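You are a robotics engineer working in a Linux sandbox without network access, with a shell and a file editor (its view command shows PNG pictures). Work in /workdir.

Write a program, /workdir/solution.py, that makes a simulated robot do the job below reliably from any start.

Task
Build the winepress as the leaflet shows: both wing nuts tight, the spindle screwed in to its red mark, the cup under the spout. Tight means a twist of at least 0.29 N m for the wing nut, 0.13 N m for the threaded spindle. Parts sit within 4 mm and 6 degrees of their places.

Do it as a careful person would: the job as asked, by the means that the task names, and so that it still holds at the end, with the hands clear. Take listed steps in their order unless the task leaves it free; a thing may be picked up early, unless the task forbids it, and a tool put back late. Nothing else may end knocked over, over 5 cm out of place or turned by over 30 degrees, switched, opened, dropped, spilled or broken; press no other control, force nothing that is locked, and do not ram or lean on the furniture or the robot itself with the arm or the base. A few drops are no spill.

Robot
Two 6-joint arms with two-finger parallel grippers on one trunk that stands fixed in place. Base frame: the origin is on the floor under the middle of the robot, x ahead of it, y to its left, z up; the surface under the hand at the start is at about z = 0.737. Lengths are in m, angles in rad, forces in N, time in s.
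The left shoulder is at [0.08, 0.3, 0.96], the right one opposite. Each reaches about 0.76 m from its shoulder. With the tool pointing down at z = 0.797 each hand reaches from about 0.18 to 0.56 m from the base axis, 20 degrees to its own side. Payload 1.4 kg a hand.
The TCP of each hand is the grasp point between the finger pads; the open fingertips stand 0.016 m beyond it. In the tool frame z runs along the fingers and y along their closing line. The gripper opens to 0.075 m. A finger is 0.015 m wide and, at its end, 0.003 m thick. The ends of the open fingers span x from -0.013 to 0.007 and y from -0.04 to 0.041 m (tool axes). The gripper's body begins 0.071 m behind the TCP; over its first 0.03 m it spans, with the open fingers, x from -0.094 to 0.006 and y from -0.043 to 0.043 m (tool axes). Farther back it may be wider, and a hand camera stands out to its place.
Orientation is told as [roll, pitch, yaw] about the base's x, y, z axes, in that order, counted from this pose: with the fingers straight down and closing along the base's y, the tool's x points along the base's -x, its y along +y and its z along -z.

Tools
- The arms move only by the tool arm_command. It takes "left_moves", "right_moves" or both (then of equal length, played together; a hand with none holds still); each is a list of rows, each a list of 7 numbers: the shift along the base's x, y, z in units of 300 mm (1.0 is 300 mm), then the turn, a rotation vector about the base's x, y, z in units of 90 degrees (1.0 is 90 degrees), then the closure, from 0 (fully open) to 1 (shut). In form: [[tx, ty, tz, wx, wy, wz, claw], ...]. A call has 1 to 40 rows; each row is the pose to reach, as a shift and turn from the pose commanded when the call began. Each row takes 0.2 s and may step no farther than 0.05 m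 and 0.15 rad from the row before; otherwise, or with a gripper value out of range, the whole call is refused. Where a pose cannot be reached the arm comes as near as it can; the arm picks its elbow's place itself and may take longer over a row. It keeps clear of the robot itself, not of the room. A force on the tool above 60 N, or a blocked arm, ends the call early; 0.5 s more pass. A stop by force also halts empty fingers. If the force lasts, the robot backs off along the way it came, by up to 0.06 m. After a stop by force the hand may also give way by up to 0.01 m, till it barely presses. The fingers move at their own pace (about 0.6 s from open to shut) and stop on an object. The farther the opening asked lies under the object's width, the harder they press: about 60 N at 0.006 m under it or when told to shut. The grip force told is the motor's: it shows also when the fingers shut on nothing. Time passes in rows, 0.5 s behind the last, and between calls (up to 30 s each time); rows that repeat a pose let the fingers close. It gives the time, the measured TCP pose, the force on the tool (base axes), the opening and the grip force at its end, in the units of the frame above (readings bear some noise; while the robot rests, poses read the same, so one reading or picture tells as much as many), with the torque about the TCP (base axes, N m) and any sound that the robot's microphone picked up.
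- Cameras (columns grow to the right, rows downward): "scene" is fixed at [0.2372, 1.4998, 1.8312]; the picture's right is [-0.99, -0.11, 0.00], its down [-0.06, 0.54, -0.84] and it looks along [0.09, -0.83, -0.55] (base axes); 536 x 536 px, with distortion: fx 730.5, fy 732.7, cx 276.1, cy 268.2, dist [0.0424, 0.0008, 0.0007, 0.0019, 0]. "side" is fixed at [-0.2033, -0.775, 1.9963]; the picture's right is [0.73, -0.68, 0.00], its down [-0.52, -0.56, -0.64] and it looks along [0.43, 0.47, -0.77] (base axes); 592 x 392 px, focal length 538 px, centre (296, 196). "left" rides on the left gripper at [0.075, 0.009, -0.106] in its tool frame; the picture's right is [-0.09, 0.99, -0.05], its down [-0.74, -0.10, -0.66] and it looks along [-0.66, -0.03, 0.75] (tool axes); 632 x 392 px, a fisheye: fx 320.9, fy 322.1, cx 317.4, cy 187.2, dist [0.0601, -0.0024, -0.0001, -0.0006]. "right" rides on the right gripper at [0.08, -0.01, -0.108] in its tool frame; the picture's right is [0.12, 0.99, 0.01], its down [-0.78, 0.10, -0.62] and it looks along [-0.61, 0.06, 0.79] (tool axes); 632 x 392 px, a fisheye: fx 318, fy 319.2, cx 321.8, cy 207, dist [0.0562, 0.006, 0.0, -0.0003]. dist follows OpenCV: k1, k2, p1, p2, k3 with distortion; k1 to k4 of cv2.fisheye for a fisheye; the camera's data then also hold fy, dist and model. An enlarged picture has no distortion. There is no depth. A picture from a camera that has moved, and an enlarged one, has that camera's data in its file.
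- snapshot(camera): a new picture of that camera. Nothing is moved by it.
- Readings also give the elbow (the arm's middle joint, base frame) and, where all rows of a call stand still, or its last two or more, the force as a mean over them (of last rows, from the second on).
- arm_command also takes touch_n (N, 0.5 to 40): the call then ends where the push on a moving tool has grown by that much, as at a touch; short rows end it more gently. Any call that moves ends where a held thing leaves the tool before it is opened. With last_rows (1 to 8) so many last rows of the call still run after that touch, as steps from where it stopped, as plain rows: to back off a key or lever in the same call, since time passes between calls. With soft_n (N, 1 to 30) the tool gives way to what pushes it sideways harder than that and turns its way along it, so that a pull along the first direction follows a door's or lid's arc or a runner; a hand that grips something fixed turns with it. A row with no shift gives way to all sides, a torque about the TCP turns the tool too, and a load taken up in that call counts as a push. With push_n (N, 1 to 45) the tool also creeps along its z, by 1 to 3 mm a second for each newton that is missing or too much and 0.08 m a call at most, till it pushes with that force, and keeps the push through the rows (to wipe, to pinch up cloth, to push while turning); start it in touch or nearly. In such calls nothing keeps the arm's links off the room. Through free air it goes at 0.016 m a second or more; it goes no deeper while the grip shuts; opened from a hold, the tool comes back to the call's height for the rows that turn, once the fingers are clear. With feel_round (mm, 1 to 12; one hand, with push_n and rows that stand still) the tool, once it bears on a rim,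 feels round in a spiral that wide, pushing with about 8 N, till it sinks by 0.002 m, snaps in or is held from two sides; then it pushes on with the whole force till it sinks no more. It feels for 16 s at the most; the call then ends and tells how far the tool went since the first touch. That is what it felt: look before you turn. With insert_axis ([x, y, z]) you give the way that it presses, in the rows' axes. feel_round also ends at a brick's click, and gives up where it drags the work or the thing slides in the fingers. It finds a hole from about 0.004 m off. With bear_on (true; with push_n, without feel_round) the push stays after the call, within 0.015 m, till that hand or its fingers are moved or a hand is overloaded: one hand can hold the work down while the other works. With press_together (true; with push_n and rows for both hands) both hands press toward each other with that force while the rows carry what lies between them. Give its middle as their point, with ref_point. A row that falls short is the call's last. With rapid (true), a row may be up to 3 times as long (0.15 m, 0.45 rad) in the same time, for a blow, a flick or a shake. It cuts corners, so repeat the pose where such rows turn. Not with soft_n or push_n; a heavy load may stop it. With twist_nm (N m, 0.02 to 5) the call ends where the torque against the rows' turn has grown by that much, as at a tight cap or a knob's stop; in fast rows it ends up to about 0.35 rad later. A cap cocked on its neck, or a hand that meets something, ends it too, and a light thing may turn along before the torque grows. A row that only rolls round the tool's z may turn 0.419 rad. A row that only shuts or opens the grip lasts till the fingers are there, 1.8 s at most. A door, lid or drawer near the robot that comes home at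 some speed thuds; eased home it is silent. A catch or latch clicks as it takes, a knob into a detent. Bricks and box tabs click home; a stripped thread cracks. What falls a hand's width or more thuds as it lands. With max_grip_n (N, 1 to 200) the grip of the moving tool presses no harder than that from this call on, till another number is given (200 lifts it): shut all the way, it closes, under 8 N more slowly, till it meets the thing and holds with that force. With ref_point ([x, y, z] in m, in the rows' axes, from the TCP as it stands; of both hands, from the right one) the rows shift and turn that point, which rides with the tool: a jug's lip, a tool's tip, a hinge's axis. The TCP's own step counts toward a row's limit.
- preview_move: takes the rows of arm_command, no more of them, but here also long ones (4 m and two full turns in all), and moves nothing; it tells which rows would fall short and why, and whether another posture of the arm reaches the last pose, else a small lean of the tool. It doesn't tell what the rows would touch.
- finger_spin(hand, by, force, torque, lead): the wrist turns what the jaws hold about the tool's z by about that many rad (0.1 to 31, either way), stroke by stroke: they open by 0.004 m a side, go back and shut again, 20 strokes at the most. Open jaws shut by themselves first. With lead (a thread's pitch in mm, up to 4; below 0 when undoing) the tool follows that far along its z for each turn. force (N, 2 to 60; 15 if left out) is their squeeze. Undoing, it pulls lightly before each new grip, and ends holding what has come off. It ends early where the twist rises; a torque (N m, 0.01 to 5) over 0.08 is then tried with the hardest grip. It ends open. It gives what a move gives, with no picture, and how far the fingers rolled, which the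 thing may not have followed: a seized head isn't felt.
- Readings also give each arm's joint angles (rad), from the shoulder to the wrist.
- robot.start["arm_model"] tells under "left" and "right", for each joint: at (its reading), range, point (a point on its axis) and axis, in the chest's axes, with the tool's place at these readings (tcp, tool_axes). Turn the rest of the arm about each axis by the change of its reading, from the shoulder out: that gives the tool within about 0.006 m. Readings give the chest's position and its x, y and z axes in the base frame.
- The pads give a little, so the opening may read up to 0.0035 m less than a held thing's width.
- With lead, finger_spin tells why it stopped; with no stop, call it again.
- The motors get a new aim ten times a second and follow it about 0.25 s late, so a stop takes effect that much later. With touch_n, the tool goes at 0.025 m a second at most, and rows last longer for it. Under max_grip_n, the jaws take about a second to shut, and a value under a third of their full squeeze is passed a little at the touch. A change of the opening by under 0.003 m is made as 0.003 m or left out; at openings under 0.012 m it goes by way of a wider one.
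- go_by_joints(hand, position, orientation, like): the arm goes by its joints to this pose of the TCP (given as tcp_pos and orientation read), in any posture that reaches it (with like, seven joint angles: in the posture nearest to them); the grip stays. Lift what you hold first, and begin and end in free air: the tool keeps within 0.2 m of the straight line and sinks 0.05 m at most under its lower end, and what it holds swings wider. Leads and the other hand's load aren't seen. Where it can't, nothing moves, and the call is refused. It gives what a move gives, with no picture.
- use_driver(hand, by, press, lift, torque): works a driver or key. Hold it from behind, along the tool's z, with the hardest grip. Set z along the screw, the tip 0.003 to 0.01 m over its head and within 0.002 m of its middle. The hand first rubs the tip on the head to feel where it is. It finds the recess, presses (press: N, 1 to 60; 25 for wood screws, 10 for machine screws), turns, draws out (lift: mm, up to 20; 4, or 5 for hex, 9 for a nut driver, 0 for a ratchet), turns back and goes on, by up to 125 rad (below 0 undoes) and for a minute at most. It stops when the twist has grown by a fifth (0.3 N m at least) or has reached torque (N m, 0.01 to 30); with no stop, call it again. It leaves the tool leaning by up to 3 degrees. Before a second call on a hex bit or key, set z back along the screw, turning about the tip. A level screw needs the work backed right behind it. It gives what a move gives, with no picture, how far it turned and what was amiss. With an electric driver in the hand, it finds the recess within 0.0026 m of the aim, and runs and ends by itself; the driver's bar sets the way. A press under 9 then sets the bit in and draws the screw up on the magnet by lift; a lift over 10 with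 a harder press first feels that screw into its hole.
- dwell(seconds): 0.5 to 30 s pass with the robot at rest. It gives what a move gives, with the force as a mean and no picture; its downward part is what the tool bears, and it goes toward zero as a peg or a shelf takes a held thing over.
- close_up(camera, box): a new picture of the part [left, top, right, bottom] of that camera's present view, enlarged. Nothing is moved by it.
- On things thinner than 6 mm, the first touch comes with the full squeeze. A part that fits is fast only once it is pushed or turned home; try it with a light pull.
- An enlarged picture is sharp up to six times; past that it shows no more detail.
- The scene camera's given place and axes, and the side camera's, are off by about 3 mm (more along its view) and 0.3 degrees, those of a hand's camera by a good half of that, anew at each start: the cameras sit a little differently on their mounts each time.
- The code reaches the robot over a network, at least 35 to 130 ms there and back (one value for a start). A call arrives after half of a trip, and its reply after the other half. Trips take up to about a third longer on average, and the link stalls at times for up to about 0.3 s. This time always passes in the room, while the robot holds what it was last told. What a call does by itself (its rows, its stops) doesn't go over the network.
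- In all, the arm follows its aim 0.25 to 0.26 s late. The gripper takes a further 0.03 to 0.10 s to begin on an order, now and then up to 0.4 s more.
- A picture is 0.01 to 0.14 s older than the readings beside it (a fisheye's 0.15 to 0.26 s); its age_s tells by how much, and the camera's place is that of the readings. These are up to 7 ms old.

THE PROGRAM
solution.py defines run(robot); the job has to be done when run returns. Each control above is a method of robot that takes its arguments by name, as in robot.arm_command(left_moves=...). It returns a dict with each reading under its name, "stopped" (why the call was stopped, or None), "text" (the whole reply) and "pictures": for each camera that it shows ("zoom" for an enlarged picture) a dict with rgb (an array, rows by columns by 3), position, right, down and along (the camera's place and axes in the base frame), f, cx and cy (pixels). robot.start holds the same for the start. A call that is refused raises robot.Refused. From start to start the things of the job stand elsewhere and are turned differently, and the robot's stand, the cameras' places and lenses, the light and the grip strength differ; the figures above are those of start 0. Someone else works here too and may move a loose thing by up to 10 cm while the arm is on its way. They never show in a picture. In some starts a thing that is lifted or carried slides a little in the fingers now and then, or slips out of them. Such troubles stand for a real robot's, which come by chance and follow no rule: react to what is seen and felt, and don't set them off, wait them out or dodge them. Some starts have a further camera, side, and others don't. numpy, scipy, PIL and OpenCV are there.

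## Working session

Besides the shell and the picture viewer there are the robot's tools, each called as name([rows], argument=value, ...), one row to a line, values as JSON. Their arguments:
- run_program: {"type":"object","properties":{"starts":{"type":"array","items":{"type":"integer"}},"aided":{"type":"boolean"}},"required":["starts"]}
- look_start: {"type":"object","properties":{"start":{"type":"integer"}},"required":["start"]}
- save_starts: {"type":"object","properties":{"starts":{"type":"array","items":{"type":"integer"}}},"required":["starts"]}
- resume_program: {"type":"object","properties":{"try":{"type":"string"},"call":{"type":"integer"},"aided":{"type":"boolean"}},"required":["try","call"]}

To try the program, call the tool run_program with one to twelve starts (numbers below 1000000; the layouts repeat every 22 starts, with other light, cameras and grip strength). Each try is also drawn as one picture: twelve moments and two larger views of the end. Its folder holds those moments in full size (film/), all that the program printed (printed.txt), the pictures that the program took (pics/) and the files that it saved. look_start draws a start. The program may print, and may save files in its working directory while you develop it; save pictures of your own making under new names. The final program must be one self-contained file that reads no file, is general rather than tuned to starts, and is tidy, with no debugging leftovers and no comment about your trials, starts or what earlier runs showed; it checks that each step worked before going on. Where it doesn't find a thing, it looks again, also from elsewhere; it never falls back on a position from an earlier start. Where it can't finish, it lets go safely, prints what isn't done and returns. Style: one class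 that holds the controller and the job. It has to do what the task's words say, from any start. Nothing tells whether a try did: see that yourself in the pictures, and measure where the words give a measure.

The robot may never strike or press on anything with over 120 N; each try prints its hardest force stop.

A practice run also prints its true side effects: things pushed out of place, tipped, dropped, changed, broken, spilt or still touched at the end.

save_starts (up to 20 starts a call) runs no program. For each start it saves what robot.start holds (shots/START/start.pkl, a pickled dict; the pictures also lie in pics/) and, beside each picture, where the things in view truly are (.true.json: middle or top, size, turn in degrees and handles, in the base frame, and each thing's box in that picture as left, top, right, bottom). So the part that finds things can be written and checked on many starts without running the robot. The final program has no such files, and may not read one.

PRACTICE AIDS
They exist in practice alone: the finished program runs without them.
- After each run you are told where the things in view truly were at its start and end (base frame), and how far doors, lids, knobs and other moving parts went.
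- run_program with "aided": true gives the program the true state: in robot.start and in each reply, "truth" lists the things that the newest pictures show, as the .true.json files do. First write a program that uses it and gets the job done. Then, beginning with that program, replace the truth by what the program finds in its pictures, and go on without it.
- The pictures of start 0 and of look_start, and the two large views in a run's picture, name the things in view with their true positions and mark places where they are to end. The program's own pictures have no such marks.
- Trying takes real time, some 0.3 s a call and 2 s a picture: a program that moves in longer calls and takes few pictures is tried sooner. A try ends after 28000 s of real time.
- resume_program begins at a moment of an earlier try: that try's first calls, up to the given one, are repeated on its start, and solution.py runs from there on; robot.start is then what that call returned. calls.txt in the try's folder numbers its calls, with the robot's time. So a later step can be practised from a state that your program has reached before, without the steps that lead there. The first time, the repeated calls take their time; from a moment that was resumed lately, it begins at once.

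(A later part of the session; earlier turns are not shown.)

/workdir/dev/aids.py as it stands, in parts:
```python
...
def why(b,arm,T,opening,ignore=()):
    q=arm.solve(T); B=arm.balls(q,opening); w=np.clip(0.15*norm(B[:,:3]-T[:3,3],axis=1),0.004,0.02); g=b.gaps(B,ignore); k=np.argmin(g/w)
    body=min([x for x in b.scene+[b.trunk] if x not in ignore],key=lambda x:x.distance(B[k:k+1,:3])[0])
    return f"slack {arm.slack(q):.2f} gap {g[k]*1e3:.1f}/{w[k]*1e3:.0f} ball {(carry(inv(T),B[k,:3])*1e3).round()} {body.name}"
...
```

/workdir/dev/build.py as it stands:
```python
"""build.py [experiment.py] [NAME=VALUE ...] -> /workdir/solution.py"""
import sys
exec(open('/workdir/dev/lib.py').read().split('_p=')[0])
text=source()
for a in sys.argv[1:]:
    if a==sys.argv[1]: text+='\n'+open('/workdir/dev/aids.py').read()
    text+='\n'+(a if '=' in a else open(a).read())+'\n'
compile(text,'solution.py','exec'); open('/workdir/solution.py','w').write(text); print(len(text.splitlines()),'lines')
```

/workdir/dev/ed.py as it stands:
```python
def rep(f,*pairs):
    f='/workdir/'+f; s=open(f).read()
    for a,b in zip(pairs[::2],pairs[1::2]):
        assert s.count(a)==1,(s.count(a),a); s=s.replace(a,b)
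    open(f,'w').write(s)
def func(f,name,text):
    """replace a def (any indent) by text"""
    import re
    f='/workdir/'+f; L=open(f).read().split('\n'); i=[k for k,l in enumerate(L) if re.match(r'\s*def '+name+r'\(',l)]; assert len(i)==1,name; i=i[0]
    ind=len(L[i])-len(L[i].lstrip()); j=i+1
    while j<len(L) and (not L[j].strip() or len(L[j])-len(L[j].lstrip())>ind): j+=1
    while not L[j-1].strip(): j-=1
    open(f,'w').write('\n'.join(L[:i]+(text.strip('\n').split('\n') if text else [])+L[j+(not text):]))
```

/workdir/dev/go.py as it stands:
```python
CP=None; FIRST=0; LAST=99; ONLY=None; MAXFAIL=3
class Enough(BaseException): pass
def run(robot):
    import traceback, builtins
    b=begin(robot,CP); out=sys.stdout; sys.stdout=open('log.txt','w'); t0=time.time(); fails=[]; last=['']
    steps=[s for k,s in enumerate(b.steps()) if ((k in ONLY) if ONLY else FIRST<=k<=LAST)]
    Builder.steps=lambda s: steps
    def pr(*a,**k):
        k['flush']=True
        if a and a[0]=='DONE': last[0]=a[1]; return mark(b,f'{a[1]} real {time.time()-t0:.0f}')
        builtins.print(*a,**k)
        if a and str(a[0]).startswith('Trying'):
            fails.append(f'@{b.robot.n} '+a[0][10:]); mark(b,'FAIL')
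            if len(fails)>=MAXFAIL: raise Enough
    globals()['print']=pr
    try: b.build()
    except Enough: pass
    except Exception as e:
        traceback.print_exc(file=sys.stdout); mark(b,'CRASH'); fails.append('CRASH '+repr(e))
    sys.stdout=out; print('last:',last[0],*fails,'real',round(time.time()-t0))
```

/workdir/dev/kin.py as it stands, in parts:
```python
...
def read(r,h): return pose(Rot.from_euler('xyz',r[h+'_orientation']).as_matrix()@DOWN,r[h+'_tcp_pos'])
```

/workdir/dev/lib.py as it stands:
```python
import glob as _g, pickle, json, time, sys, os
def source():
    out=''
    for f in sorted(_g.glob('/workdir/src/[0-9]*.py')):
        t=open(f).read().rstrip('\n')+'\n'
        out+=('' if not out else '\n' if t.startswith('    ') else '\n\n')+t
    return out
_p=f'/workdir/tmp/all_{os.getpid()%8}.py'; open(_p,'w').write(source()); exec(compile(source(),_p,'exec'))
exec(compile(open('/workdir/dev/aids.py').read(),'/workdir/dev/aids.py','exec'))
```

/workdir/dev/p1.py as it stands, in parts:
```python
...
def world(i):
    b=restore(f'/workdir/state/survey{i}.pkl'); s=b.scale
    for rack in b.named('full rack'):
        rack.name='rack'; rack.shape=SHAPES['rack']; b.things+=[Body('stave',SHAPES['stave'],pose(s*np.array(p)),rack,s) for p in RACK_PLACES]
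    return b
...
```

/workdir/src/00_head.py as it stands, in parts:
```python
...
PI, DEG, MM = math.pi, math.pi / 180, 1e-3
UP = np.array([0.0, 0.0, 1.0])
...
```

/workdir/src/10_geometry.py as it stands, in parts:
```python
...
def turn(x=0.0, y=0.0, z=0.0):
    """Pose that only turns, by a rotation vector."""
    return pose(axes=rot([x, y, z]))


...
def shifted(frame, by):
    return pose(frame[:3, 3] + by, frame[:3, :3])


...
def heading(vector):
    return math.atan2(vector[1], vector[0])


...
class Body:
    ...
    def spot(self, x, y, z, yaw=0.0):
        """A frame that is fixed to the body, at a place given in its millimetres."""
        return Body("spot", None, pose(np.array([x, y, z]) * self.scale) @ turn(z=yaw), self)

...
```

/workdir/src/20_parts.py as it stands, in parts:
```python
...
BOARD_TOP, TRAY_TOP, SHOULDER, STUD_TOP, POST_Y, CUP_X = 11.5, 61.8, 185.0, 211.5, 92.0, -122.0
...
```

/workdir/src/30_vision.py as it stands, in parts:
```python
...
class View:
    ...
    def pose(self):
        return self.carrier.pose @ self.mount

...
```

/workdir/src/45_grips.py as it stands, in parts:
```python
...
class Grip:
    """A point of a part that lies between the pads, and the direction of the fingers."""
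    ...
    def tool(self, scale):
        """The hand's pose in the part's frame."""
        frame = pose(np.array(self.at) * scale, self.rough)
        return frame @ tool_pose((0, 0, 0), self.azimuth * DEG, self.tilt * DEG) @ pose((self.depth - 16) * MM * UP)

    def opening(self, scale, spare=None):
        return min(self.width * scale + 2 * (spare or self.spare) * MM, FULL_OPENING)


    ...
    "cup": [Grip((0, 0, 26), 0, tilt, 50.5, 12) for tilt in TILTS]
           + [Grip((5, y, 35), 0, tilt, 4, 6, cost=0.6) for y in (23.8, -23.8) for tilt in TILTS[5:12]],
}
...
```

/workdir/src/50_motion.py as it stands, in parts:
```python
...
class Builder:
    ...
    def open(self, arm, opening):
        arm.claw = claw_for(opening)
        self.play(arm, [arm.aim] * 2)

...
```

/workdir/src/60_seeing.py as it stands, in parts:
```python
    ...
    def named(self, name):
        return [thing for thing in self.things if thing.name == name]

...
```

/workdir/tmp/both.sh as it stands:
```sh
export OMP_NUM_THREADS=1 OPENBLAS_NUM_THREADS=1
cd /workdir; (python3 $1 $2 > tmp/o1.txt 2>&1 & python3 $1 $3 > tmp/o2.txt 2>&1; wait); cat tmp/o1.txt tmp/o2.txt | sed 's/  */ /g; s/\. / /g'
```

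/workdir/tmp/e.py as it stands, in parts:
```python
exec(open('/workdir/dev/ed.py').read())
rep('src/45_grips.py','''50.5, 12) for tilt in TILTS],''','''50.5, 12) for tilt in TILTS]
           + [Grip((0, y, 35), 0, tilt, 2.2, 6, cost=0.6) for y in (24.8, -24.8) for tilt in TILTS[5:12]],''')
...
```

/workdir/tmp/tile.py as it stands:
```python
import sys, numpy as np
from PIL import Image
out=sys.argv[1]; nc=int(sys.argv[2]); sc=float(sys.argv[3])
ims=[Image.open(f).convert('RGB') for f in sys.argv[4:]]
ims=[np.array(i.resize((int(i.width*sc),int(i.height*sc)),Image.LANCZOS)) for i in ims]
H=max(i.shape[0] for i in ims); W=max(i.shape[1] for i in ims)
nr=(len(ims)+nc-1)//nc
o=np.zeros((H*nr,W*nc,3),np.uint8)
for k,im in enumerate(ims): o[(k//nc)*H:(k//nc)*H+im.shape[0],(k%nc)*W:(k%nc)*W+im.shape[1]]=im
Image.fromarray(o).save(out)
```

```bash
cd /workdir && cat > tmp/c3.py <<'E'
exec(open('/workdir/dev/p1.py').read())
for i in (0,17):
  b=world(i); P=b.press; cup=b.named('cup')[0]
  for n,z,yaw in (('foot ring',TRAY_TOP,PI/2),('top ring',TRAY_TOP+70,0),('plate',TRAY_TOP,0),('beam',SHOULDER,PI/2),('spindle',SHOULDER,0)):
        x=b.named(n)[0]; x.parent=P; x.local=P.spot(0,0,z,yaw).local
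  b.things=[t for t in b.things if t.name not in('stave','wing nut')]
  arm=b.arms[1]; az0=heading(cup.at-arm.base)
  for at,d in (((5,-23.8,35),6),((0,-23.8,37),3),((0,-24.8,36),4),((2,-24.8,35),5),((-2,-24.6,36),5)):
   for tilt,da in ((43,10),(53,30)):
    g=Grip(at,0,tilt,3,d); T=pose(cup.at)@turn(z=az0+da*DEG)@g.tool(b.scale)
    print(i,at,d,tilt,da,why(b,arm,T,g.opening(b.scale,4.5)),'|',why(b,arm,shifted(T,0.025*UP),g.opening(b.scale,4.5)))
E
python3 tmp/c3.py | cut -c1-300 | sed 's/  */ /g'| head -50
```

```text
0 (5, -23.8, 35) 6 43 10 slack 0.39 gap -0.5/20 ball [ -46. 12. -239.] press | slack 0.36 gap 6.5/20 ball [ 88. -10. -116.] press
0 (5, -23.8, 35) 6 53 30 slack 0.47 gap 5.9/20 ball [ -60. 33. -230.] beam | slack 0.46 gap 15.7/20 ball [ -60. 33. -230.] beam
0 (0, -23.8, 37) 3 43 10 slack 0.48 gap 3.6/20 ball [ -46. 12. -239.] press | slack 0.45 gap 10.7/20 ball [ 88. -10. -116.] press
0 (0, -23.8, 37) 3 53 30 slack 0.54 gap 2.0/4 ball [ 3. 9. -0.] cup | slack 0.52 gap 19.6/20 ball [ -60. 33. -230.] beam
0 (0, -24.8, 36) 4 43 10 slack 0.47 gap 1.9/20 ball [ -46. 13. -239.] press | slack 0.44 gap 9.6/20 ball [ 88. -10. -116.] press
0 (0, -24.8, 36) 4 53 30 slack 0.52 gap 1.6/4 ball [ 3. 9. -0.] cup | slack 0.51 gap 18.0/20 ball [ -60. 33. -230.] beam
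0 (2, -24.8, 35) 5 43 10 slack 0.43 gap 0.2/20 ball [ -46. 13. -239.] press | slack 0.40 gap 8.4/20 ball [ 88. -10. -116.] press
0 (2, -24.8, 35) 5 53 30 slack 0.50 gap 0.1/4 ball [ 2. 10. -8.] cup | slack 0.48 gap 16.4/20 ball [ -60. 33. -230.] beam
0 (-2, -24.6, 36) 5 43 10 slack 0.48 gap 1.2/20 ball [ -46. 13. -239.] press | slack 0.46 gap 9.9/20 ball [ 88. -10. -116.] press
0 (-2, -24.6, 36) 5 53 30 slack 0.53 gap 1.1/4 ball [ 2. 10. -8.] cup | slack 0.52 gap 17.4/20 ball [ -60. 33. -230.] beam
17 (5, -23.8, 35) 6 43 10 slack -0.26 gap -8.5/20 ball [ 7. 27. -279.] beam | slack -0.27 gap 4.3/20 ball [ 51. 39. -305.] beam
17 (5, -23.8, 35) 6 53 30 slack -0.21 gap -2.7/4 ball [-3. -1. 3.] cup | slack -0.22 gap 20.1/20 ball [ -52. 39. -238.] beam
17 (0, -23.8, 37) 3 43 10 slack -0.20 gap -6.8/20 ball [ 0. 26. -275.] beam | slack -0.22 gap 7.3/20 ball [ 44. 38. -301.] beam
17 (0, -23.8, 37) 3 53 30 slack -0.17 gap 1.0/4 ball [-2. -5. 12.] cup | slack -0.17 gap 24.3/20 ball [ -56. 36. -234.] beam
17 (0, -24.8, 36) 4 43 10 slack -0.21 gap -2.2/4 ball [10. 12. -7.] cup | slack -0.22 gap 5.5/20 ball [ 45. 38. -302.] beam
17 (0, -24.8, 36) 4 53 30 slack -0.18 gap 1.1/4 ball [ 5. 13. -12.] cup | slack -0.18 gap 24.6/20 ball [ -55. 37. -235.] beam
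17 (2, -24.8, 35) 5 43 10 slack -0.23 gap -1.9/4 ball [13. 12. -8.] cup | slack -0.24 gap 4.0/20 ball [ 48. 39. -303.] beam
17 (2, -24.8, 35) 5 53 30 slack -0.19 gap -0.6/4 ball [ 6. 15. -13.] cup | slack -0.20 gap 23.0/20 ball [ -54. 38. -237.] beam
17 (-2, -24.6, 36) 5 43 10 slack -0.20 gap -2.3/4 ball [ 9. 11. -6.] cup | slack -0.21 gap 5.7/20 ball [ 43. 38. -302.] beam
17 (-2, -24.6, 36) 5 53 30 slack -0.17 gap 0.5/4 ball [ 4. 13. -11.] cup | slack -0.17 gap 25.2/20 ball [ -56. 36. -234.] beam
```

```bash
cd /workdir && python3 - <<'E'
exec(open('dev/ed.py').read())
rep('src/45_grips.py','Grip((5, y, 35), 0, tilt, 4, 6, cost=0.6)','Grip((0, y, 37), 0, tilt, 3, 3, cost=0.6)')
E
bash tmp/both.sh dev/p1.py "0 12" "5 11"; python3 dev/build.py dev/go.py MAXFAIL=3
```

```text
0 RIN r38 ST r48 r32 r64^8:4 l32 r76 l38 l76 l48 l48 r62 r54 r54 RIN l38 PLA l38 BEA r48 NUT r18~:4> r80 (l70,130) NUT r96 (r62,130) SPI r86 (r62,130) CUP r58 20s
12 RIN l38 ST l32 l15 r15 l25 l25 r76 r38 l76 l15 l48 l-30 l25 l0 l15 RIN r43 PLA l25 BEA r38 NUT r88:4 (l62,130) NUT r0~:3> r80 (r54,130) SPI r86 (r54,130) CUP r-15 28s
5 RIN l38> l32 ST l43 l58^8:4 l43^8:4 l76:3 l48 r76 l48 l48 r64 l32 l32 RIN r43 PLA l32 BEA r48 NUT r72 (l62,130) NUT r96 (r62,130) SPI r18~:3> r78 (l70,130) CUP r38 18s
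11 RIN r38> r38 ST r43 r32 r64^8:4 r48 r76 l43 l76 l53 l48 r25 r54 r62 RIN l43 PLA l43^14 BEA r48 NUT l96 (l70,130) NUT r120> r88 (r62,130) SPI r70 (r62,130) CUP r38 20s
2102 lines
```

run_program(starts=[13,34,33,5])

```text
start 13: the program ran to its end; ended at 662 s after 507 calls; force stops 0; side effects: winepress stave3 is still touched; picture: runs/036_start13/film.png
truly, at the start (base frame, m): slotted foot ring middle [0.658, -0.249, 0.75], turned 41.0 degrees; beech stave middle [0.344, 0.292, 0.783], turned -180.0 degrees; beech stave middle [0.344, 0.248, 0.783], turned -180.0 degrees; beech stave middle [0.344, 0.204, 0.783], turned -180.0 degrees; beech stave middle [0.345, 0.161, 0.783], turned -180.0 degrees; beech stave middle [0.345, 0.117, 0.783], turned -180.0 degrees; beech stave middle [0.402, 0.292, 0.783], turned -180.0 degrees; beech stave middle [0.402, 0.248, 0.783], turned -180.0 degrees; beech stave middle [0.403, 0.205, 0.783], turned -180.0 degrees; beech stave middle [0.403, 0.161, 0.783], turned -3.0 degrees; beech stave middle [0.403, 0.117, 0.783], turned -180.0 degrees; grooved top ring middle [0.592, 0.184, 0.749], turned -30.0 degrees; pressing plate middle [0.546, 0.364, 0.77], turned 73.0 degrees; cross beam middle [0.459, -0.326, 0.753], turned -115.0 degrees; juice cup middle [0.3, -0.005, 0.762], turned -94.0 degrees; wing nut middle [0.313, -0.228, 0.748], turned -15.0 degrees
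truly, at the end (base frame, m): slotted foot ring middle [0.51, -0.042, 0.81], turned 87.0 degrees; beech stave middle [0.346, 0.291, 0.783], turned 180.0 degrees; beech stave middle [0.346, 0.248, 0.783], turned 180.0 degrees; beech stave middle [0.345, 0.204, 0.783], turned 180.0 degrees; beech stave middle [0.345, 0.16, 0.81], turned -179.0 degrees; beech stave middle [0.564, -0.045, 0.841], turned 87.0 degrees; beech stave middle [0.555, -0.013, 0.841], turned 123.0 degrees; beech stave middle [0.529, 0.008, 0.841], turned 158.0 degrees; beech stave middle [0.496, 0.01, 0.841], turned -165.0 degrees; beech stave middle [0.524, -0.094, 0.841], turned 15.0 degrees; beech stave middle [0.552, -0.076, 0.841], turned -129.0 degrees; grooved top ring middle [0.592, 0.184, 0.749], turned -30.0 degrees; pressing plate middle [0.546, 0.364, 0.77], turned 73.0 degrees; cross beam middle [0.459, -0.326, 0.753], turned -115.0 degrees; juice cup middle [0.3, -0.005, 0.762], turned -94.0 degrees; wing nut middle [0.313, -0.228, 0.748], turned -15.0 degrees
last: set stave 6 @164 set stave 2: the stave is not seen in the hand. @507 set stave 7: no free way for the right arm. @507 set stave 7: no room to lay the stave down. real 942

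start 34: the program ran to its end; ended at 824 s after 622 calls; force stops 0; side effects: none; picture: runs/036_start34/film.png
truly, at the start (base frame, m): slotted foot ring middle [0.525, 0.188, 0.754], turned 144.0 degrees; beech stave middle [0.287, 0.385, 0.788], turned -15.0 degrees; beech stave middle [0.275, 0.343, 0.788], turned 163.0 degrees; beech stave middle [0.262, 0.301, 0.788], turned 163.0 degrees; beech stave middle [0.25, 0.259, 0.788], turned 163.0 degrees; beech stave middle [0.237, 0.217, 0.788], turned 163.0 degrees; beech stave middle [0.344, 0.369, 0.788], turned 163.0 degrees; beech stave middle [0.331, 0.326, 0.788], turned 166.0 degrees; beech stave middle [0.319, 0.284, 0.788], turned 163.0 degrees; beech stave middle [0.306, 0.242, 0.788], turned 163.0 degrees; beech stave middle [0.294, 0.2, 0.788], turned 163.0 degrees; grooved top ring middle [0.655, -0.172, 0.753], turned -92.0 degrees; pressing plate middle [0.483, 0.38, 0.775], turned -4.0 degrees; cross beam middle [0.429, -0.283, 0.757], turned -53.0 degrees; juice cup middle [0.275, -0.17, 0.766], turned -134.0 degrees; wing nut middle [0.25, -0.393, 0.752], turned 88.0 degrees
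truly, at the end (base frame, m): slotted foot ring middle [0.456, -0.034, 0.815], turned 91.0 degrees; beech stave middle [0.44, -0.087, 0.846], turned -17.0 degrees; beech stave middle [0.412, -0.067, 0.846], turned 127.0 degrees; beech stave middle [0.438, 0.018, 0.846], turned 19.0 degrees; beech stave middle [0.411, -0.003, 0.846], turned 55.0 degrees; beech stave middle [0.239, 0.217, 0.788], turned 163.0 degrees; beech stave middle [0.511, -0.033, 0.846], turned 91.0 degrees; beech stave middle [0.501, -0.065, 0.846], turned 55.0 degrees; beech stave middle [0.499, -0.001, 0.846], turned 127.0 degrees; beech stave middle [0.472, 0.018, 0.846], turned 163.0 degrees; beech stave middle [0.474, -0.086, 0.846], turned -161.0 degrees; grooved top ring middle [0.655, -0.172, 0.753], turned -92.0 degrees; pressing plate middle [0.483, 0.38, 0.775], turned -4.0 degrees; cross beam middle [0.429, -0.283, 0.757], turned -53.0 degrees; juice cup middle [0.275, -0.17, 0.766], turned -134.0 degrees; wing nut middle [0.25, -0.393, 0.752], turned 88.0 degrees
last: set stave 9 @117 set stave 2: the right arm was stopped on its way. @447 set stave 6: the right arm was stopped on its way. @622 set stave 10: the left arm was stopped on its way. real 1164

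start 33: the program ran to its end; ended at 451 s after 299 calls; force stops 0; side effects: none; picture: runs/036_start33/film.png
truly, at the start (base frame, m): slotted foot ring middle [0.686, -0.266, 0.756], turned 14.0 degrees; beech stave middle [0.329, 0.3, 0.79], turned -174.0 degrees; beech stave middle [0.334, 0.256, 0.79], turned -174.0 degrees; beech stave middle [0.338, 0.211, 0.79], turned 6.0 degrees; beech stave middle [0.343, 0.167, 0.79], turned -174.0 degrees; beech stave middle [0.348, 0.123, 0.79], turned -174.0 degrees; beech stave middle [0.388, 0.306, 0.79], turned -174.0 degrees; beech stave middle [0.393, 0.262, 0.79], turned -174.0 degrees; beech stave middle [0.397, 0.217, 0.79], turned -174.0 degrees; beech stave middle [0.402, 0.173, 0.79], turned -174.0 degrees; beech stave middle [0.406, 0.129, 0.79], turned -174.0 degrees; grooved top ring middle [0.587, 0.188, 0.755], turned -30.0 degrees; pressing plate middle [0.513, 0.397, 0.776], turned -95.0 degrees; cross beam middle [0.611, -0.477, 0.759], turned -166.0 degrees; juice cup middle [0.317, -0.001, 0.768], turned 72.0 degrees; wing nut middle [0.352, -0.11, 0.754], turned -83.0 degrees
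truly, at the end (base frame, m): slotted foot ring middle [0.539, -0.08, 0.817], turned 94.0 degrees; beech stave middle [0.329, 0.3, 0.79], turned -174.0 degrees; beech stave middle [0.334, 0.256, 0.79], turned -174.0 degrees; beech stave middle [0.338, 0.211, 0.79], turned 6.0 degrees; beech stave middle [0.581, -0.044, 0.849], turned 130.0 degrees; beech stave middle [0.594, -0.076, 0.849], turned 94.0 degrees; beech stave middle [0.388, 0.306, 0.79], turned -174.0 degrees; beech stave middle [0.393, 0.262, 0.79], turned -174.0 degrees; beech stave middle [0.397, 0.218, 0.79], turned -174.0 degrees; beech stave middle [0.517, -0.028, 0.849], turned -157.0 degrees; beech stave middle [0.586, -0.108, 0.849], turned -122.0 degrees; grooved top ring middle [0.587, 0.188, 0.755], turned -30.0 degrees; pressing plate middle [0.513, 0.397, 0.776], turned -95.0 degrees; cross beam middle [0.611, -0.477, 0.759], turned -166.0 degrees; juice cup middle [0.317, -0.001, 0.768], turned 72.0 degrees; wing nut middle [0.352, -0.11, 0.754], turned -83.0 degrees
last: set stave 3 @248 set stave 4: the stave slipped out of the fingers. @274 set stave 4: no way to take the stave to its place. @299 set stave 4: no way to take the stave to its place. real 633

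start 5: the program ran to its end; ended at 652 s after 452 calls; force stops 0; side effects: winepress stave5 is still touched; winepress stave8 is still touched; picture: runs/036_start5/film.png
truly, at the start (base frame, m): slotted foot ring middle [0.649, 0.254, 0.739], turned 109.0 degrees; beech stave middle [0.438, 0.356, 0.774], turned -166.0 degrees; beech stave middle [0.449, 0.312, 0.774], turned -166.0 degrees; beech stave middle [0.46, 0.268, 0.774], turned -166.0 degrees; beech stave middle [0.471, 0.224, 0.774], turned -166.0 degrees; beech stave middle [0.481, 0.18, 0.774], turned -166.0 degrees; beech stave middle [0.497, 0.371, 0.774], turned -166.0 degrees; beech stave middle [0.508, 0.327, 0.774], turned -166.0 degrees; beech stave middle [0.519, 0.282, 0.774], turned -164.0 degrees; beech stave middle [0.529, 0.238, 0.774], turned -166.0 degrees; beech stave middle [0.54, 0.194, 0.774], turned -166.0 degrees; grooved top ring middle [0.58, -0.244, 0.738], turned 120.0 degrees; pressing plate middle [0.578, 0.479, 0.761], turned -42.0 degrees; cross beam middle [0.613, -0.385, 0.743], turned 18.0 degrees; juice cup middle [0.333, -0.107, 0.752], turned 146.0 degrees; wing nut middle [0.325, 0.063, 0.737], turned -149.0 degrees
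truly, at the end (base frame, m): slotted foot ring middle [0.544, 0.004, 0.802], turned 90.0 degrees; beech stave middle [0.438, 0.356, 0.774], turned -166.0 degrees; beech stave middle [0.449, 0.312, 0.774], turned -166.0 degrees; beech stave middle [0.601, 0.003, 0.835], turned -90.0 degrees; beech stave middle [0.47, 0.224, 0.774], turned -166.0 degrees; beech stave middle [0.59, -0.03, 0.835], turned -126.0 degrees; beech stave middle [0.526, 0.063, 0.851], turned -162.0 degrees; beech stave middle [0.561, 0.057, 0.835], turned 162.0 degrees; beech stave middle [0.59, 0.037, 0.835], turned -54.0 degrees; beech stave middle [0.529, 0.053, 0.836], turned -162.0 degrees; beech stave middle [0.54, 0.194, 0.774], turned -166.0 degrees; grooved top ring middle [0.58, -0.244, 0.738], turned 120.0 degrees; pressing plate middle [0.578, 0.479, 0.761], turned -42.0 degrees; cross beam middle [0.613, -0.385, 0.743], turned 18.0 degrees; juice cup middle [0.333, -0.107, 0.752], turned 146.0 degrees; wing nut middle [0.325, 0.063, 0.737], turned -149.0 degrees
last: set stave 4 @333 set stave 5: the stave is not properly between the fingers. @365 set stave 5: the stave is not where it was. @452 set stave 5: the left arm was stopped on its way. real 922
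```

```bash
cd /workdir && cat > dev/fl.sh <<'E'
# usage: fl.sh run [n]  : lines before each failure
awk -v n=${2:-5} '!/^   leg/{buf[NR%200]=$0; idx[++c]=NR} /^Trying|^Traceback/{for(i=c-n;i<=c;i++) if(i>last) print substr(buf[idx[i]%200],1,190); last=c; print "--"}' runs/$1/log.txt
E
for s in 13 34 33 5; do echo "== $s"; bash dev/fl.sh 036_start$s 4; done
```

```text
== 13
  look159 l[-0.3 0.7 -0.7|-0.4 0.0 -0.2] stav 0.35[-0.2 -0.0 -0.7|0.0 0.2 -0.0] pres 0.61 foot 0.55
seek [5.5 -0.1 1.8|0.3 -6.4 -0.4] [ 2.2 -2.3  7.3]
seek [4.5 0.9 1.4|0.1 -6.9 -0.7] [ 2.4 -1.5  7.7]
  look164 l[-0.7 -1.3 0.8|0.3 -0.1 0.2] stav 0.22[-3.3 4.4 -2.5|1.0 5.2 0.6] foot 0.41[0.0 0.1 -0.0|-0.0 0.0 0.2] pres 0.34
Trying to set stave 2: the stave is not seen in the hand.
--
  look501 r[-0.6 1.5 -0.9|-0.2 -0.2 0.1] stav 0.66[-0.0 -0.1 -0.1|0.3 -1.3 0.2] rack 0.65[2.2 0.2 0.0|-0.2 0.2 0.1] pres 0.51 stav 0.65 stav 0.66 stav 0.69
closed 8.7 9.8 [0.2 -0.2 0.3|0.1 -0.1 0.4]
  look505 r[0.0 0.0 0.0|0.0 0.0 0.0] stav 0.56[-4.2 -1.2 -1.2|-0.7 4.3 1.0]
in hand [1.0 -0.1 1.3|-0.6 4.2 -0.6]
Trying to set stave 7: no free way for the right arm.
--
## FAIL: call 507 t=661.7
Trying to set stave 7: no room to lay the stave down.
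--
== 34
closed 9.0 9.8 [0.4 -0.2 0.2|0.0 0.1 0.1]
  look116 l[0.0 0.0 0.0|0.0 0.0 0.0] stav 0.59[-0.3 0.5 0.6|-0.3 1.9 0.7]
in hand [-1.6 0.1 -0.1|0.1 2.0 -0.6]
  [117 right hand out of reach, approached as far as the arm can: row 5 (row 5: the arm would meet the robot's body; short by 0.015 m and 0.0 rad)]
Trying to set stave 2: the right arm was stopped on its way.
--
closed 9.0 9.8 [0.8 -0.8 0.3|0.0 0.1 0.1]
  look446 l[0.0 0.0 0.0|0.0 0.0 0.0] stav 0.64[0.5 1.0 -0.5|0.2 0.6 0.4]
in hand [0.4 -0.2 1.5|-0.3 0.6 -0.1]
  [447 right hand out of reach, approached as far as the arm can: row 2 (row 2: the arm would meet the robot's body; short by 0.018 m and 0.14 rad)]
Trying to set stave 6: the right arm was stopped on its way.
--
seat [-1.2 -0.6 -0.7|-0.3 0.8 -0.3]
## set stave 9 real 1159: call 620 t=818.3
plan stave 1.4 left 0 15 0; -;
  [622 left hand out of reach, approached as far as the arm can: row 19 (row 19: the arm would meet the robot's body; short by 0.012 m and 0.07 rad)]
Trying to set stave 10: the left arm was stopped on its way.
--
== 33
  look241 r[-0.5 1.4 -0.1|-0.4 -0.1 -0.2] stav 0.63[-3.3 2.4 0.1|1.3 -0.1 1.0] pres 0.58
  look243 r[1.0 0.2 -0.0|-0.1 0.2 -0.1] stav 0.66[-1.4 -0.1 0.9|-0.1 0.0 0.2] pres 0.61
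closed 8.7 9.9 [1.4 -0.8 0.4|0.2 0.3 0.0]
  [248 stopped in row 5 (right hand): the held thing left the tool; =m]
Trying to set stave 4: the stave slipped out of the fingers.
--
## FAIL: call 248 t=357.9
top ring 1.54 0 [0.585, 0.189, 0.751]; beam 1.35 0 [0.609, -0.477, 0.755]; plate 1.2 0 [0.512, 0.397, 0.773]; block 1.44 0 [0.398, -0.523, 0.762]; cup 0.98 0.58 [0.315, 0.001, 0.765]; stave 
Trying to set stave 4: no way to take the stave to its place.
--
## FAIL: call 274 t=399.9
top ring 1.55 0 [0.585, 0.189, 0.751]; beam 1.31 0 [0.61, -0.477, 0.755]; plate 1.27 0 [0.512, 0.398, 0.772]; block 1.4 0 [0.399, -0.523, 0.761]; cup 1.01 0.43 [0.315, 0.001, 0.766]; stave 1
Trying to set stave 4: no way to take the stave to its place.
--
== 5
plan stave 2.5 right 0 76 0; -;
  look327 r[0.4 -1.1 1.0|0.2 0.1 -0.9] stav 0.62[-4.1 -4.3 -0.4|-0.8 0.0 -6.0] pres 0.58
  look329 r[-0.2 -1.1 -0.1|0.2 -0.0 -0.1] stav 0.38[-0.4 -1.2 -0.2|1.0 -0.3 -0.7] pres 0.57
closed 0.0 10.1 [8.2 -6.3 -0.9|1.5 2.0 -0.9]
Trying to set stave 5: the stave is not properly between the fingers.
--
## FAIL: call 333 t=452.1
top ring 1.51 0 [0.575, -0.245, 0.736]; beam 1.33 0 [0.609, -0.386, 0.741]; plate 1.08 0 [0.577, 0.477, 0.758]; block 1.15 0 [0.355, -0.39, 0.747]; cup 1.2 0.7 [0.331, -0.105, 0.75]; stave 0
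  look363 r[-0.1 -1.1 1.0|0.1 -0.1 -0.5] stav 0.53[-0.4 -1.9 0.4|0.8 -0.1 -6.2] pres 0.54
  look365 r[-0.9 0.1 -0.1|-0.0 -0.1 0.0] stav 0.22[0.2 0.2 -1.7|0.3 -0.3 -0.2] pres 0.54
Trying to set stave 5: the stave is not where it was.
--
seek [0.8 6.8 0.7|5.0 0.1 -0.2] [-9.5 26.2 15.6]
  look451 l[-0.4 2.4 0.4|-0.4 0.0 0.1] stav 0.53[0.2 0.6 0.0|0.7 -0.1 -0.2] pres 0.59 foot 0.53
seek [1.8 9.1 1.3|6.7 -0.2 -0.2] [-8.4 25.9 16.2]
  [452 stopped in row 8 (left hand): the arm was blocked (hand on something outside); =m]
Trying to set stave 5: the left arm was stopped on its way.
--
```

```bash
cd /workdir && python3 tmp/tile.py tmp/m1.png 2 1 runs/036_start5/look327.jpg runs/036_start5/look329.jpg runs/036_start33/look241.jpg runs/036_start33/look243.jpg; grep -v '   leg' runs/036_start13/log.txt | sed -n '/set stave 1/,/FAIL/p' | cut -c1-150; grep -v '   leg' runs/036_start5/log.txt | sed -n '/set stave 4 real/,/look327/p' | cut -c1-150
```

```text
## set stave 1 real 266: call 122 t=171.0
plan stave 1.8 left 0 32 0; -;
  look125 l[0.6 -0.8 7.0|0.1 0.8 0.6] stav 0.72[0.0 0.1 0.1|0.1 -0.3 -1.0] rack 0.73[-8.9 3.5 0.4|0.2 0.4 -0.3] pres 0.54 stav 0.57 stav 0.68 stav 0.6
  look127 l[-0.0 -0.2 -1.0|0.0 -0.2 -0.2] stav 0.62[-0.0 -0.2 -0.0|-0.1 2.0 -1.0] rack 0.69[0.2 -0.0 -0.1|-0.0 -0.1 -0.0] pres 0.53 stav 0.58 stav 0.6
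closed 8.7 9.8 [0.1 -0.3 -0.7|0.1 0.2 -0.1]
  look131 l[0.0 0.0 0.0|0.0 0.0 0.0] stav 0.54[0.8 0.5 0.2|0.0 0.3 -0.9]
in hand [-1.8 -0.3 -0.1|0.8 0.4 0.6]
  look137 l[4.3 -2.5 1.0|0.6 0.8 0.3] stav 0.30[5.5 1.1 0.5|0.6 -2.9 -0.8] foot 0.54[0.3 0.2 -0.0|0.0 0.0 -0.1] pres 0.54
line up [-0.7 2.2 -6.7|-0.5 1.8 1.3]
  look143 l[1.3 -1.9 -0.6|0.4 0.3 -0.0] stav 0.28[0.7 0.3 0.6|-0.0 -0.4 -0.3] foot 0.53[0.1 -0.2 -0.0|0.0 0.0 -0.0] pres 0.53
line up [1.1 1.7 -0.7|0.3 0.2 0.5]
  look147 l[0.5 -0.6 -0.3|0.1 0.1 0.0] stav 0.29[-0.1 0.4 0.1|0.0 0.0 -0.1] foot 0.54[0.1 -0.1 -0.0|0.0 0.0 0.0] pres 0.53
line up [0.5 0.7 -0.6|0.0 -0.0 0.2]
seek [2.2 1.9 0.2|0.3 -0.6 0.1] [0.2 1.  1.5]
  look151 l[-0.1 -0.7 -0.2|0.0 0.0 0.1] stav 0.36[1.4 -0.7 0.1|-0.4 -0.9 -0.1] pres 0.55 foot 0.56
seek [4.7 0.3 0.6|-0.0 -1.9 -0.1] [ 1.6 -1.2  8.2]
seek [4.7 0.1 0.8|-0.3 -2.6 -0.2] [ 1.6 -0.9  7.2]
  look155 l[-0.4 0.6 -0.6|-0.2 -0.1 -0.0] stav 0.36[2.4 0.0 -0.3|0.1 -2.4 -0.1] pres 0.57 foot 0.56
seek [7.0 0.2 1.3|-0.0 -5.6 -0.2] [ 1.3 -1.6  8.5]
seek [6.4 0.5 1.4|0.0 -6.0 -0.4] [ 2.4 -1.4  8. ]
  look159 l[-0.3 0.7 -0.7|-0.4 0.0 -0.2] stav 0.35[-0.2 -0.0 -0.7|0.0 0.2 -0.0] pres 0.61 foot 0.55
seek [5.5 -0.1 1.8|0.3 -6.4 -0.4] [ 2.2 -2.3  7.3]
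seek [4.5 0.9 1.4|0.1 -6.9 -0.7] [ 2.4 -1.5  7.7]
  look164 l[-0.7 -1.3 0.8|0.3 -0.1 0.2] stav 0.22[-3.3 4.4 -2.5|1.0 5.2 0.6] foot 0.41[0.0 0.1 -0.0|-0.0 0.0 0.2] pres 0.34
Trying to set stave 2: the stave is not seen in the hand.
## FAIL: call 164 t=226.3
## set stave 4 real 558: call 286 t=386.4
plan stave 1.0 left 0 48 0; -;
  look290 l[-0.6 -1.0 0.2|0.4 -0.0 -0.1] stav 0.66[-0.0 0.1 -0.1|-0.0 -0.7 1.0] rack 0.75[-6.5 -1.2 0.0|-0.1 -0.3 -0.8] pres 0.51 stav 0.67 stav 0.59 
  look292 l[1.0 -1.6 -0.4|0.3 0.2 0.1] stav 0.70[-0.0 0.0 -0.1|-0.1 2.2 0.2] rack 0.73[0.4 -0.4 0.0|-0.3 -0.0 -0.2] pres 0.49 stav 0.67 stav 0.52 stav
closed 9.2 10.1 [-2.1 0.3 0.4|-0.1 -0.5 -0.2]
  look298 l[0.0 0.0 0.0|0.0 0.0 0.0] stav 0.61[-1.0 -0.3 -0.5|-0.4 -0.1 -0.1]
in hand [-0.9 -0.0 -0.0|0.3 -0.6 -0.4]
  look302 l[0.3 -0.4 -0.1|0.2 0.2 0.2] stav 0.54[0.1 0.4 1.8|0.2 -0.7 0.0] foot 0.60[-0.1 -0.1 -0.0|-0.0 -0.0 -0.1] pres 0.57
line up [0.7 -4.0 -12.4|-0.6 0.9 -0.6]
  look306 l[0.2 -0.8 -0.3|0.1 -0.0 0.1] stav 0.55[-0.3 0.2 -0.2|0.1 -0.3 0.1] foot 0.60[-0.1 -0.0 0.0|-0.0 0.0 -0.1] pres 0.56
line up [0.7 0.7 0.6|-0.1 0.2 0.1]
seek [1.0 0.3 -2.9|0.0 -0.1 -0.1] [-3.5  2.2  4.9]
  look310 l[0.5 0.0 -0.1|-0.1 0.0 0.1] stav 0.56[0.0 0.0 0.2|0.1 0.3 0.1] pres 0.56 foot 0.61
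seek [0.5 0.0 -2.2|0.6 -0.2 -0.0] [-0.7 -0.7  5.2]
seek [0.5 -0.0 -2.4|0.6 -0.2 -0.1] [-0.6 -0.2  6.4]
  look314 l[0.4 0.9 0.9|-0.2 0.1 -0.0] stav 0.56[1.2 0.3 -1.0|0.2 -1.1 0.4] pres 0.56 foot 0.60
seek [0.2 0.5 -9.1|0.6 -0.6 0.3] [ 0.5 -0.9 -0.8]
  look317 l[-0.6 -1.0 -0.7|0.1 -0.1 -0.1] stav 0.60[-1.6 -0.2 -0.5|-0.2 1.5 0.1] pres 0.55 foot 0.61
seat [0.2 0.3 -1.3|0.2 0.9 -0.0]
  look322 l[0.3 1.2 1.5|-0.2 0.1 -0.0] stav 0.55[-1.1 -0.9 0.6|-0.0 -0.1 -0.9] pres 0.55 foot 0.60
seat [-0.8 0.0 0.6|0.4 0.9 -0.9]
plan stave 2.5 right 0 76 0; -;
  look327 r[0.4 -1.1 1.0|0.2 0.1 -0.9] stav 0.62[-4.1 -4.3 -0.4|-0.8 0.0 -6.0] pres 0.58
```

View /workdir/tmp/m1.png

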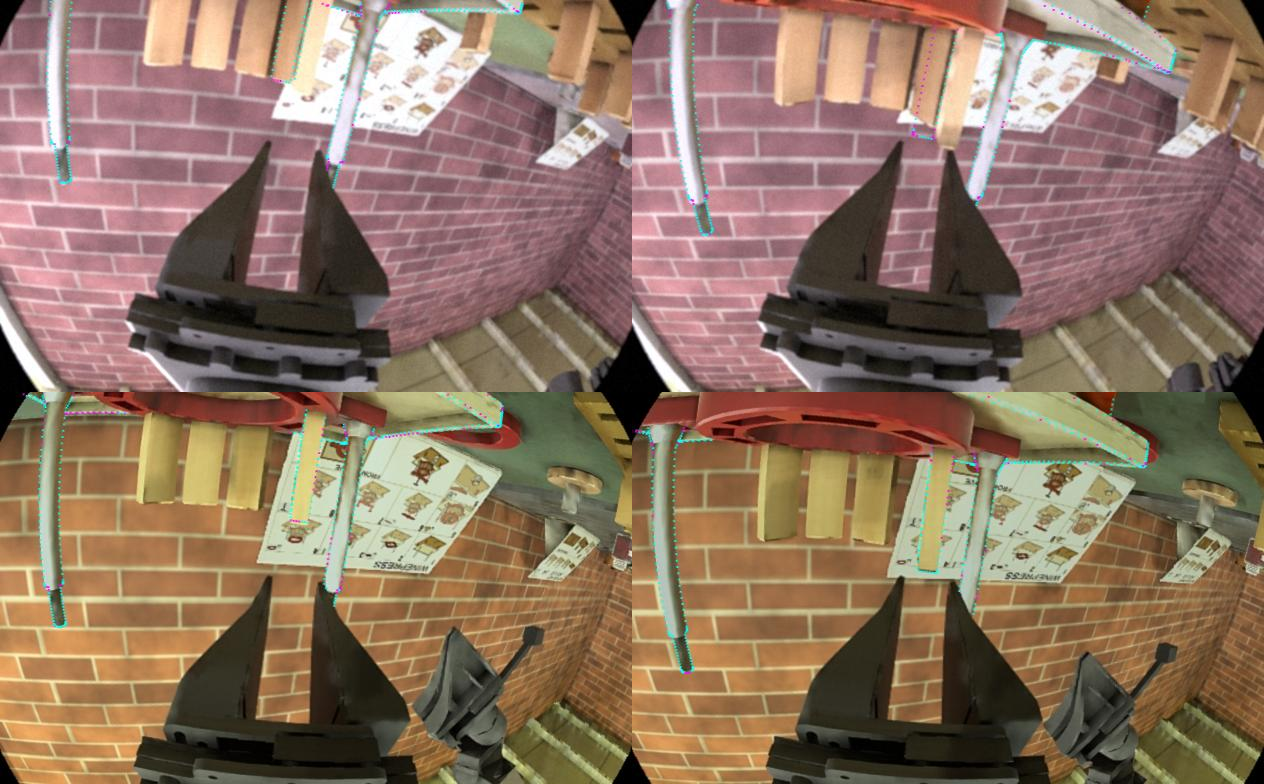

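```bash
cd /workdir && python3 tmp/tile.py tmp/m1.png 1 1 runs/036_start13/look137.jpg runs/036_start13/look147.jpg; python3 -c "
from PIL import Image; print(Image.open('/workdir/tmp/m1.png').size)"; sed -n 76,268p src/30_vision.py
```

```text
(1264, 1264)
class Outline:
    """The edges of a body that a view should show, and the change of colour due across each."""

    def __init__(self, view, body, scene, most=500):
        self.view, self.body = view, body
        eye, shape = view.eye, body.shape
        local_eye = carry(inv(body.pose), eye) / body.scale
        edges = np.vstack([shape.edges] + [s.contour(local_eye) for s in shape.solids if s.radii])
        points, along = body.point(edges[:, :3]), edges[:, 3:] @ body.pose[:3, :3].T
        rays, far = unit(points - eye), norm(points - eye, axis=1)
        across = np.cross(rays, along)
        keep = np.flatnonzero(view.inside(view.project(points)) & (norm(across, axis=1) > 0.25))
        keep = keep[cast(scene, eye, rays[keep], 0.25)[0] > far[keep] - 0.1 * MM]
        if len(keep) > most:
            keep = keep[np.linspace(0, len(keep) - 1, most).astype(int)]
        points, across, far = points[keep], unit(across[keep]), far[keep]
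        aside = across * np.maximum(0.7 * MM, 1.2 * far / view.focal[0])[:, None]
        (far0, paint0, face0), (far1, paint1, face1) = [cast(scene, eye, unit(points + way * aside - eye))
                                                        for way in (-1, 1)]
        jump = np.abs(np.minimum(far0, 9) - np.minimum(far1, 9)) > 12 * norm(aside, axis=1)
        real = (paint0 != paint1) | (np.sum(face0 * face1, 1) < 0.7) | jump
        self.local, self.across = edges[keep[real], :3], across[real]
        self.change = (TONES[paint1] - TONES[paint0])[real]
        self.plain = (paint0 == paint1)[real]
        mirror = ((paint0 == PAINT["steel"]) | (paint1 == PAINT["steel"]))[real]
        self.known = norm(np.nan_to_num(self.change), axis=1) > np.where(mirror, 0.7, 0.3)
        self.change[~self.known] = 0
        self.pixels = view.project(points[real])
        direction = unit(view.project(points[real] + 1e-4 * along[keep[real]]) - self.pixels)
        self.normal = direction[:, ::-1] * [1, -1]
        gain = np.sum(self.normal * (view.project(points[real] + 1e-4 * self.across) - self.pixels), 1) / 1e-4
        self.normal *= np.sign(gain)[:, None]
        self.gain = np.abs(gain)  # pixels to the metre
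        self.found = self.worth = self.match = None

    def __len__(self):
        return len(self.local)

    def likeness(self, change):
        """How well measured changes of tone (points by samples by 3) agree with the expected ones: 0 to 1."""
        due = self.change[:, None, :]
        part = np.sum(change * due, -1) / (np.sum(due * due, -1) + 1e-6)
        size = np.sum(change * change, -1)
        aligned = part ** 2 * np.sum(due * due, -1) / (size + 1e-6)
        coloured = np.clip(1.6 * part, 0, 1) * aligned
        some = size / (size + 0.07 ** 2)
        grey = np.where(self.plain[:, None], np.exp(-(change[..., 0] / 0.4) ** 2), 1)
        return np.where(self.known[:, None], np.maximum(coloured, 0.04 * some), 0.45 * some * grey)

    def search(self, reach):
        """Finds the likeliest edges within the reach (m) on both sides of each point."""
        half = int(np.clip(reach * np.median(self.gain), 3, 70)) + 3
        steps = np.arange(-half, half + 1)
        line = self.pixels[:, None] + steps[:, None] * self.normal[:, None]
        along = self.normal[:, None, ::-1] * [1, -1]
        rgb = sum(self.view.sample(line + way * along) for way in (-2, 0, 2)) / 3
        slope = norm(rgb[:, 2:] - rgb[:, :-2], axis=-1)
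        before, here, after = slope[:, :-2], slope[:, 1:-1], slope[:, 2:]
        tones = tone(rgb)
        worth = self.likeness(tones[:, 4:] - tones[:, :-4])
        worth *= (here > before) & (here >= after) & (here > 4) & self.view.inside(line[:, 2:-2])
        place = steps[2:-2] + 0.5 * (after - before) / np.maximum(2 * here - before - after, 1e-3)
        best = np.argsort(-worth, 1)[:, :6]
        self.found, self.worth = np.take_along_axis(place, best, 1), np.take_along_axis(worth, best, 1)

    def misfit(self, blur):
        """For each point: where it is, how its misfit changes as it moves, the misfit (px) and its weight."""
        points = self.body.point(self.local)
        probes = self.view.project(points[:, None] + 1e-5 * np.r_[np.zeros((1, 3)), np.eye(3)])
        sideways = np.sum((probes - self.pixels[:, None]) * self.normal[:, None], -1)
        slope = (sideways[:, 1:] - sideways[:, :1]) / 1e-5
        gaps = self.found - sideways[:, :1]
        spread = np.hypot(0.8, blur * self.gain)
        votes = self.worth * np.exp(-0.5 * np.minimum((gaps / spread[:, None]) ** 2, 60))
        total = votes.sum(1)
        self.match = total / (total + 0.15)
        miss = np.sum(votes * gaps, 1) / (total + 1e-9)
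        return points, slope, miss, self.match / spread ** 2 / (1 + len(self) / 100)


def spread(shift, tilt, frame=np.eye(4)):
    """Covariance of a body's pose from its uncertainties along (mm) and about (degrees) the axes of a frame in it."""
    axes = block_diag(*[frame[:3, :3]] * 2)
    axes[:3, 3:] = np.cross(frame[:3, 3], frame[:3, :3].T).T
    return axes @ np.diag(np.r_[np.ones(3) * shift * MM, np.ones(3) * tilt * DEG] ** 2) @ axes.T


def level_spread(body, shift, yaw, loose=0.2):
    """Covariance, in its own axes, of a body that can slide and turn on a level surface."""
    return spread([shift, shift, loose], [loose, loose, yaw], inv(body.pose) @ pose(body.middle))


def equations(outlines, free, blur):
    """Normal equations of the edge misfits in the poses of the free bodies; the last unknown is the size."""
    matrix, vector = np.zeros((6 * len(free) + 1,) * 2), np.zeros(6 * len(free) + 1)
    for outline in outlines:
        points, slope, miss, weight = outline.misfit(blur)
        rows = np.zeros((len(points), len(vector)))
        for link, sign in ((outline.body, 1), (outline.view.carrier, -1)):
            while link is not None:
                if link in free:
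                    frame, first = link.pose, 6 * free.index(link)
                    rows[:, first:first + 3] += sign * slope @ frame[:3, :3]
                    rows[:, first + 3:first + 6] += sign * np.cross(points - frame[:3, 3], slope) @ frame[:3, :3]
                link = link.parent
        rows[:, -1] = np.sum(slope * (points - outline.body.at), 1)
        matrix += rows.T @ (rows * weight[:, None])
        vector += rows.T @ (miss * weight)
    return matrix, vector


def fit(pairs, free, doubts, scene, reach, first=None, lean=0.0, resize=0.0, sized=()):
    """Moves the free bodies until the edges of each (view, body) pair meet the picture.

    They are held to their first poses, plus the lean, by the covariances in doubts. The sized ones may grow or shrink together.
    Returns the final outlines and the covariance of all unknowns."""
    first = first or [body.local for body in free]
    stiffness = np.linalg.inv(block_diag(*doubts, resize ** 2) + 1e-14 * np.eye(6 * len(free) + 1))
    grown, matrix, outlines = 0.0, 0 * stiffness, []
    rounds = max(2, math.ceil(math.log(reach / MM) / math.log(2.5)) + 1)
    for wide in np.geomspace(reach, MM, rounds):
        outlines = [Outline(view, body, view.sees(scene + [body] * (body not in scene))) for view, body in pairs]
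        outlines = [outline for outline in outlines if len(outline) > 5]
        for outline in outlines:
            outline.search(1.3 * wide)
        for blur in wide * np.array([0.6, 0.5, 0.4, 0.3, 0.3, 0.3]):
            matrix, vector = equations(outlines, free, blur)
            strayed = np.concatenate([offset(start, body.local) for start, body in zip(first, free)] + [[grown]])
            step = np.linalg.solve(matrix + stiffness, vector - stiffness @ (strayed - lean))
            for k, body in enumerate(free):
                body.local = nudged(body.local, step[6 * k:6 * k + 6])
            for body in sized:
                body.scale *= 1 + step[-1]
            grown += step[-1]
    return outlines, np.linalg.inv(matrix + stiffness)


def matched(outlines, body=None):
    """The share of the edges, of one body or of all, that the pictures bear out."""
    matches = [outline.match for outline in outlines if body in (None, outline.body)]
    return float(np.concatenate(matches).mean()) if matches else 0.0


def moments(tones, weight=1.0):
    """Tones with their squares and a one, all weighted."""
    square = np.einsum("...k,...k", tones, tones)[..., None]
    return (np.concatenate([tones, square, np.ones_like(square)], -1) * weight).astype(np.float32)


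def agreement(seen, due):
    """How alike each seen pattern of tones (as moments) is to the one due, apart from the light: up to 1."""
    sums = moments(due).T @ seen
    means = sums / (sums[:, 4:, 4:] + 1e-6)
    seen_mean, due_mean = means[:, 4, :3], means[:, :3, 4]
    both = np.trace(means[:, :3, :3], axis1=1, axis2=2) - np.sum(seen_mean * due_mean, 1)
    seen_size, due_size = means[:, 4, 3] - np.sum(seen_mean ** 2, 1), means[:, 3, 4] - np.sum(due_mean ** 2, 1)
    return both / np.sqrt(np.abs(due_size * (seen_size + 0.06 * due_size)) + 1e-7)


def patches(view, bodies, scene, count=400):
    """Points on and about the bodies with the tone that each should show."""
    rng = np.random.default_rng(0)
    points = np.vstack([body.point(body.shape.edges[rng.integers(len(body.shape.edges), size=count), :3])
                        + rng.normal(0, 0.002 + 0.08 * body.radius, (count, 3)) for body in bodies])
    rays = unit(rng.permutation(points[view.inside(view.project(points))])[:count] - view.eye)
    depth, paint, _ = cast(view.sees(scene), view.eye, rays)
    plain = (paint != PAINT["unknown"]) & (paint != PAINT["dark"])
    return view.eye + rays[plain] * depth[plain, None], TONES[paint[plain]]


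def align(views, bodies, mover, doubt, scene, rounds=7):
    """Moves one body, within its covariance, to where the pictures' colours fit the bodies best; tells how well."""
    samples = [(view, *patches(view, bodies, scene)) for view in views]
    samples = [(view, carry(inv(mover.pose), points), due) for view, points, due in samples if len(points) > 40]
    if not samples:
        return 0.0
    rng, mean, stiffness = np.random.default_rng(0), np.zeros(6), np.linalg.inv(doubt)
    for _ in range(rounds):
        twists = rng.multivariate_normal(mean, doubt, 200)
        turns, scores = Rotation.from_rotvec(twists[:, 3:]).as_matrix(), []
        for view, local, due in samples:
            if mover is view.carrier:
                moved = (local - twists[:, None, :3]) @ turns
            else:
                moved = local @ turns.transpose(0, 2, 1) + twists[:, None, :3]
            pixels = view.lens(carry(inv(view.pose) @ mover.pose, moved).astype(np.float32))
            scores.append(agreement(moments(view.sample(pixels, view.tones)), due))
        score = np.average(scores, 0, [len(due) for _, _, due in samples])
        best = twists[np.argsort(0.001 * np.sum(twists @ stiffness * twists, 1) - score)[:16]]
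        mean, doubt = best.mean(0), np.cov(best.T) + 0.15 * doubt
    mover.local = nudged(mover.local, mean)
    return float(score.max())
```

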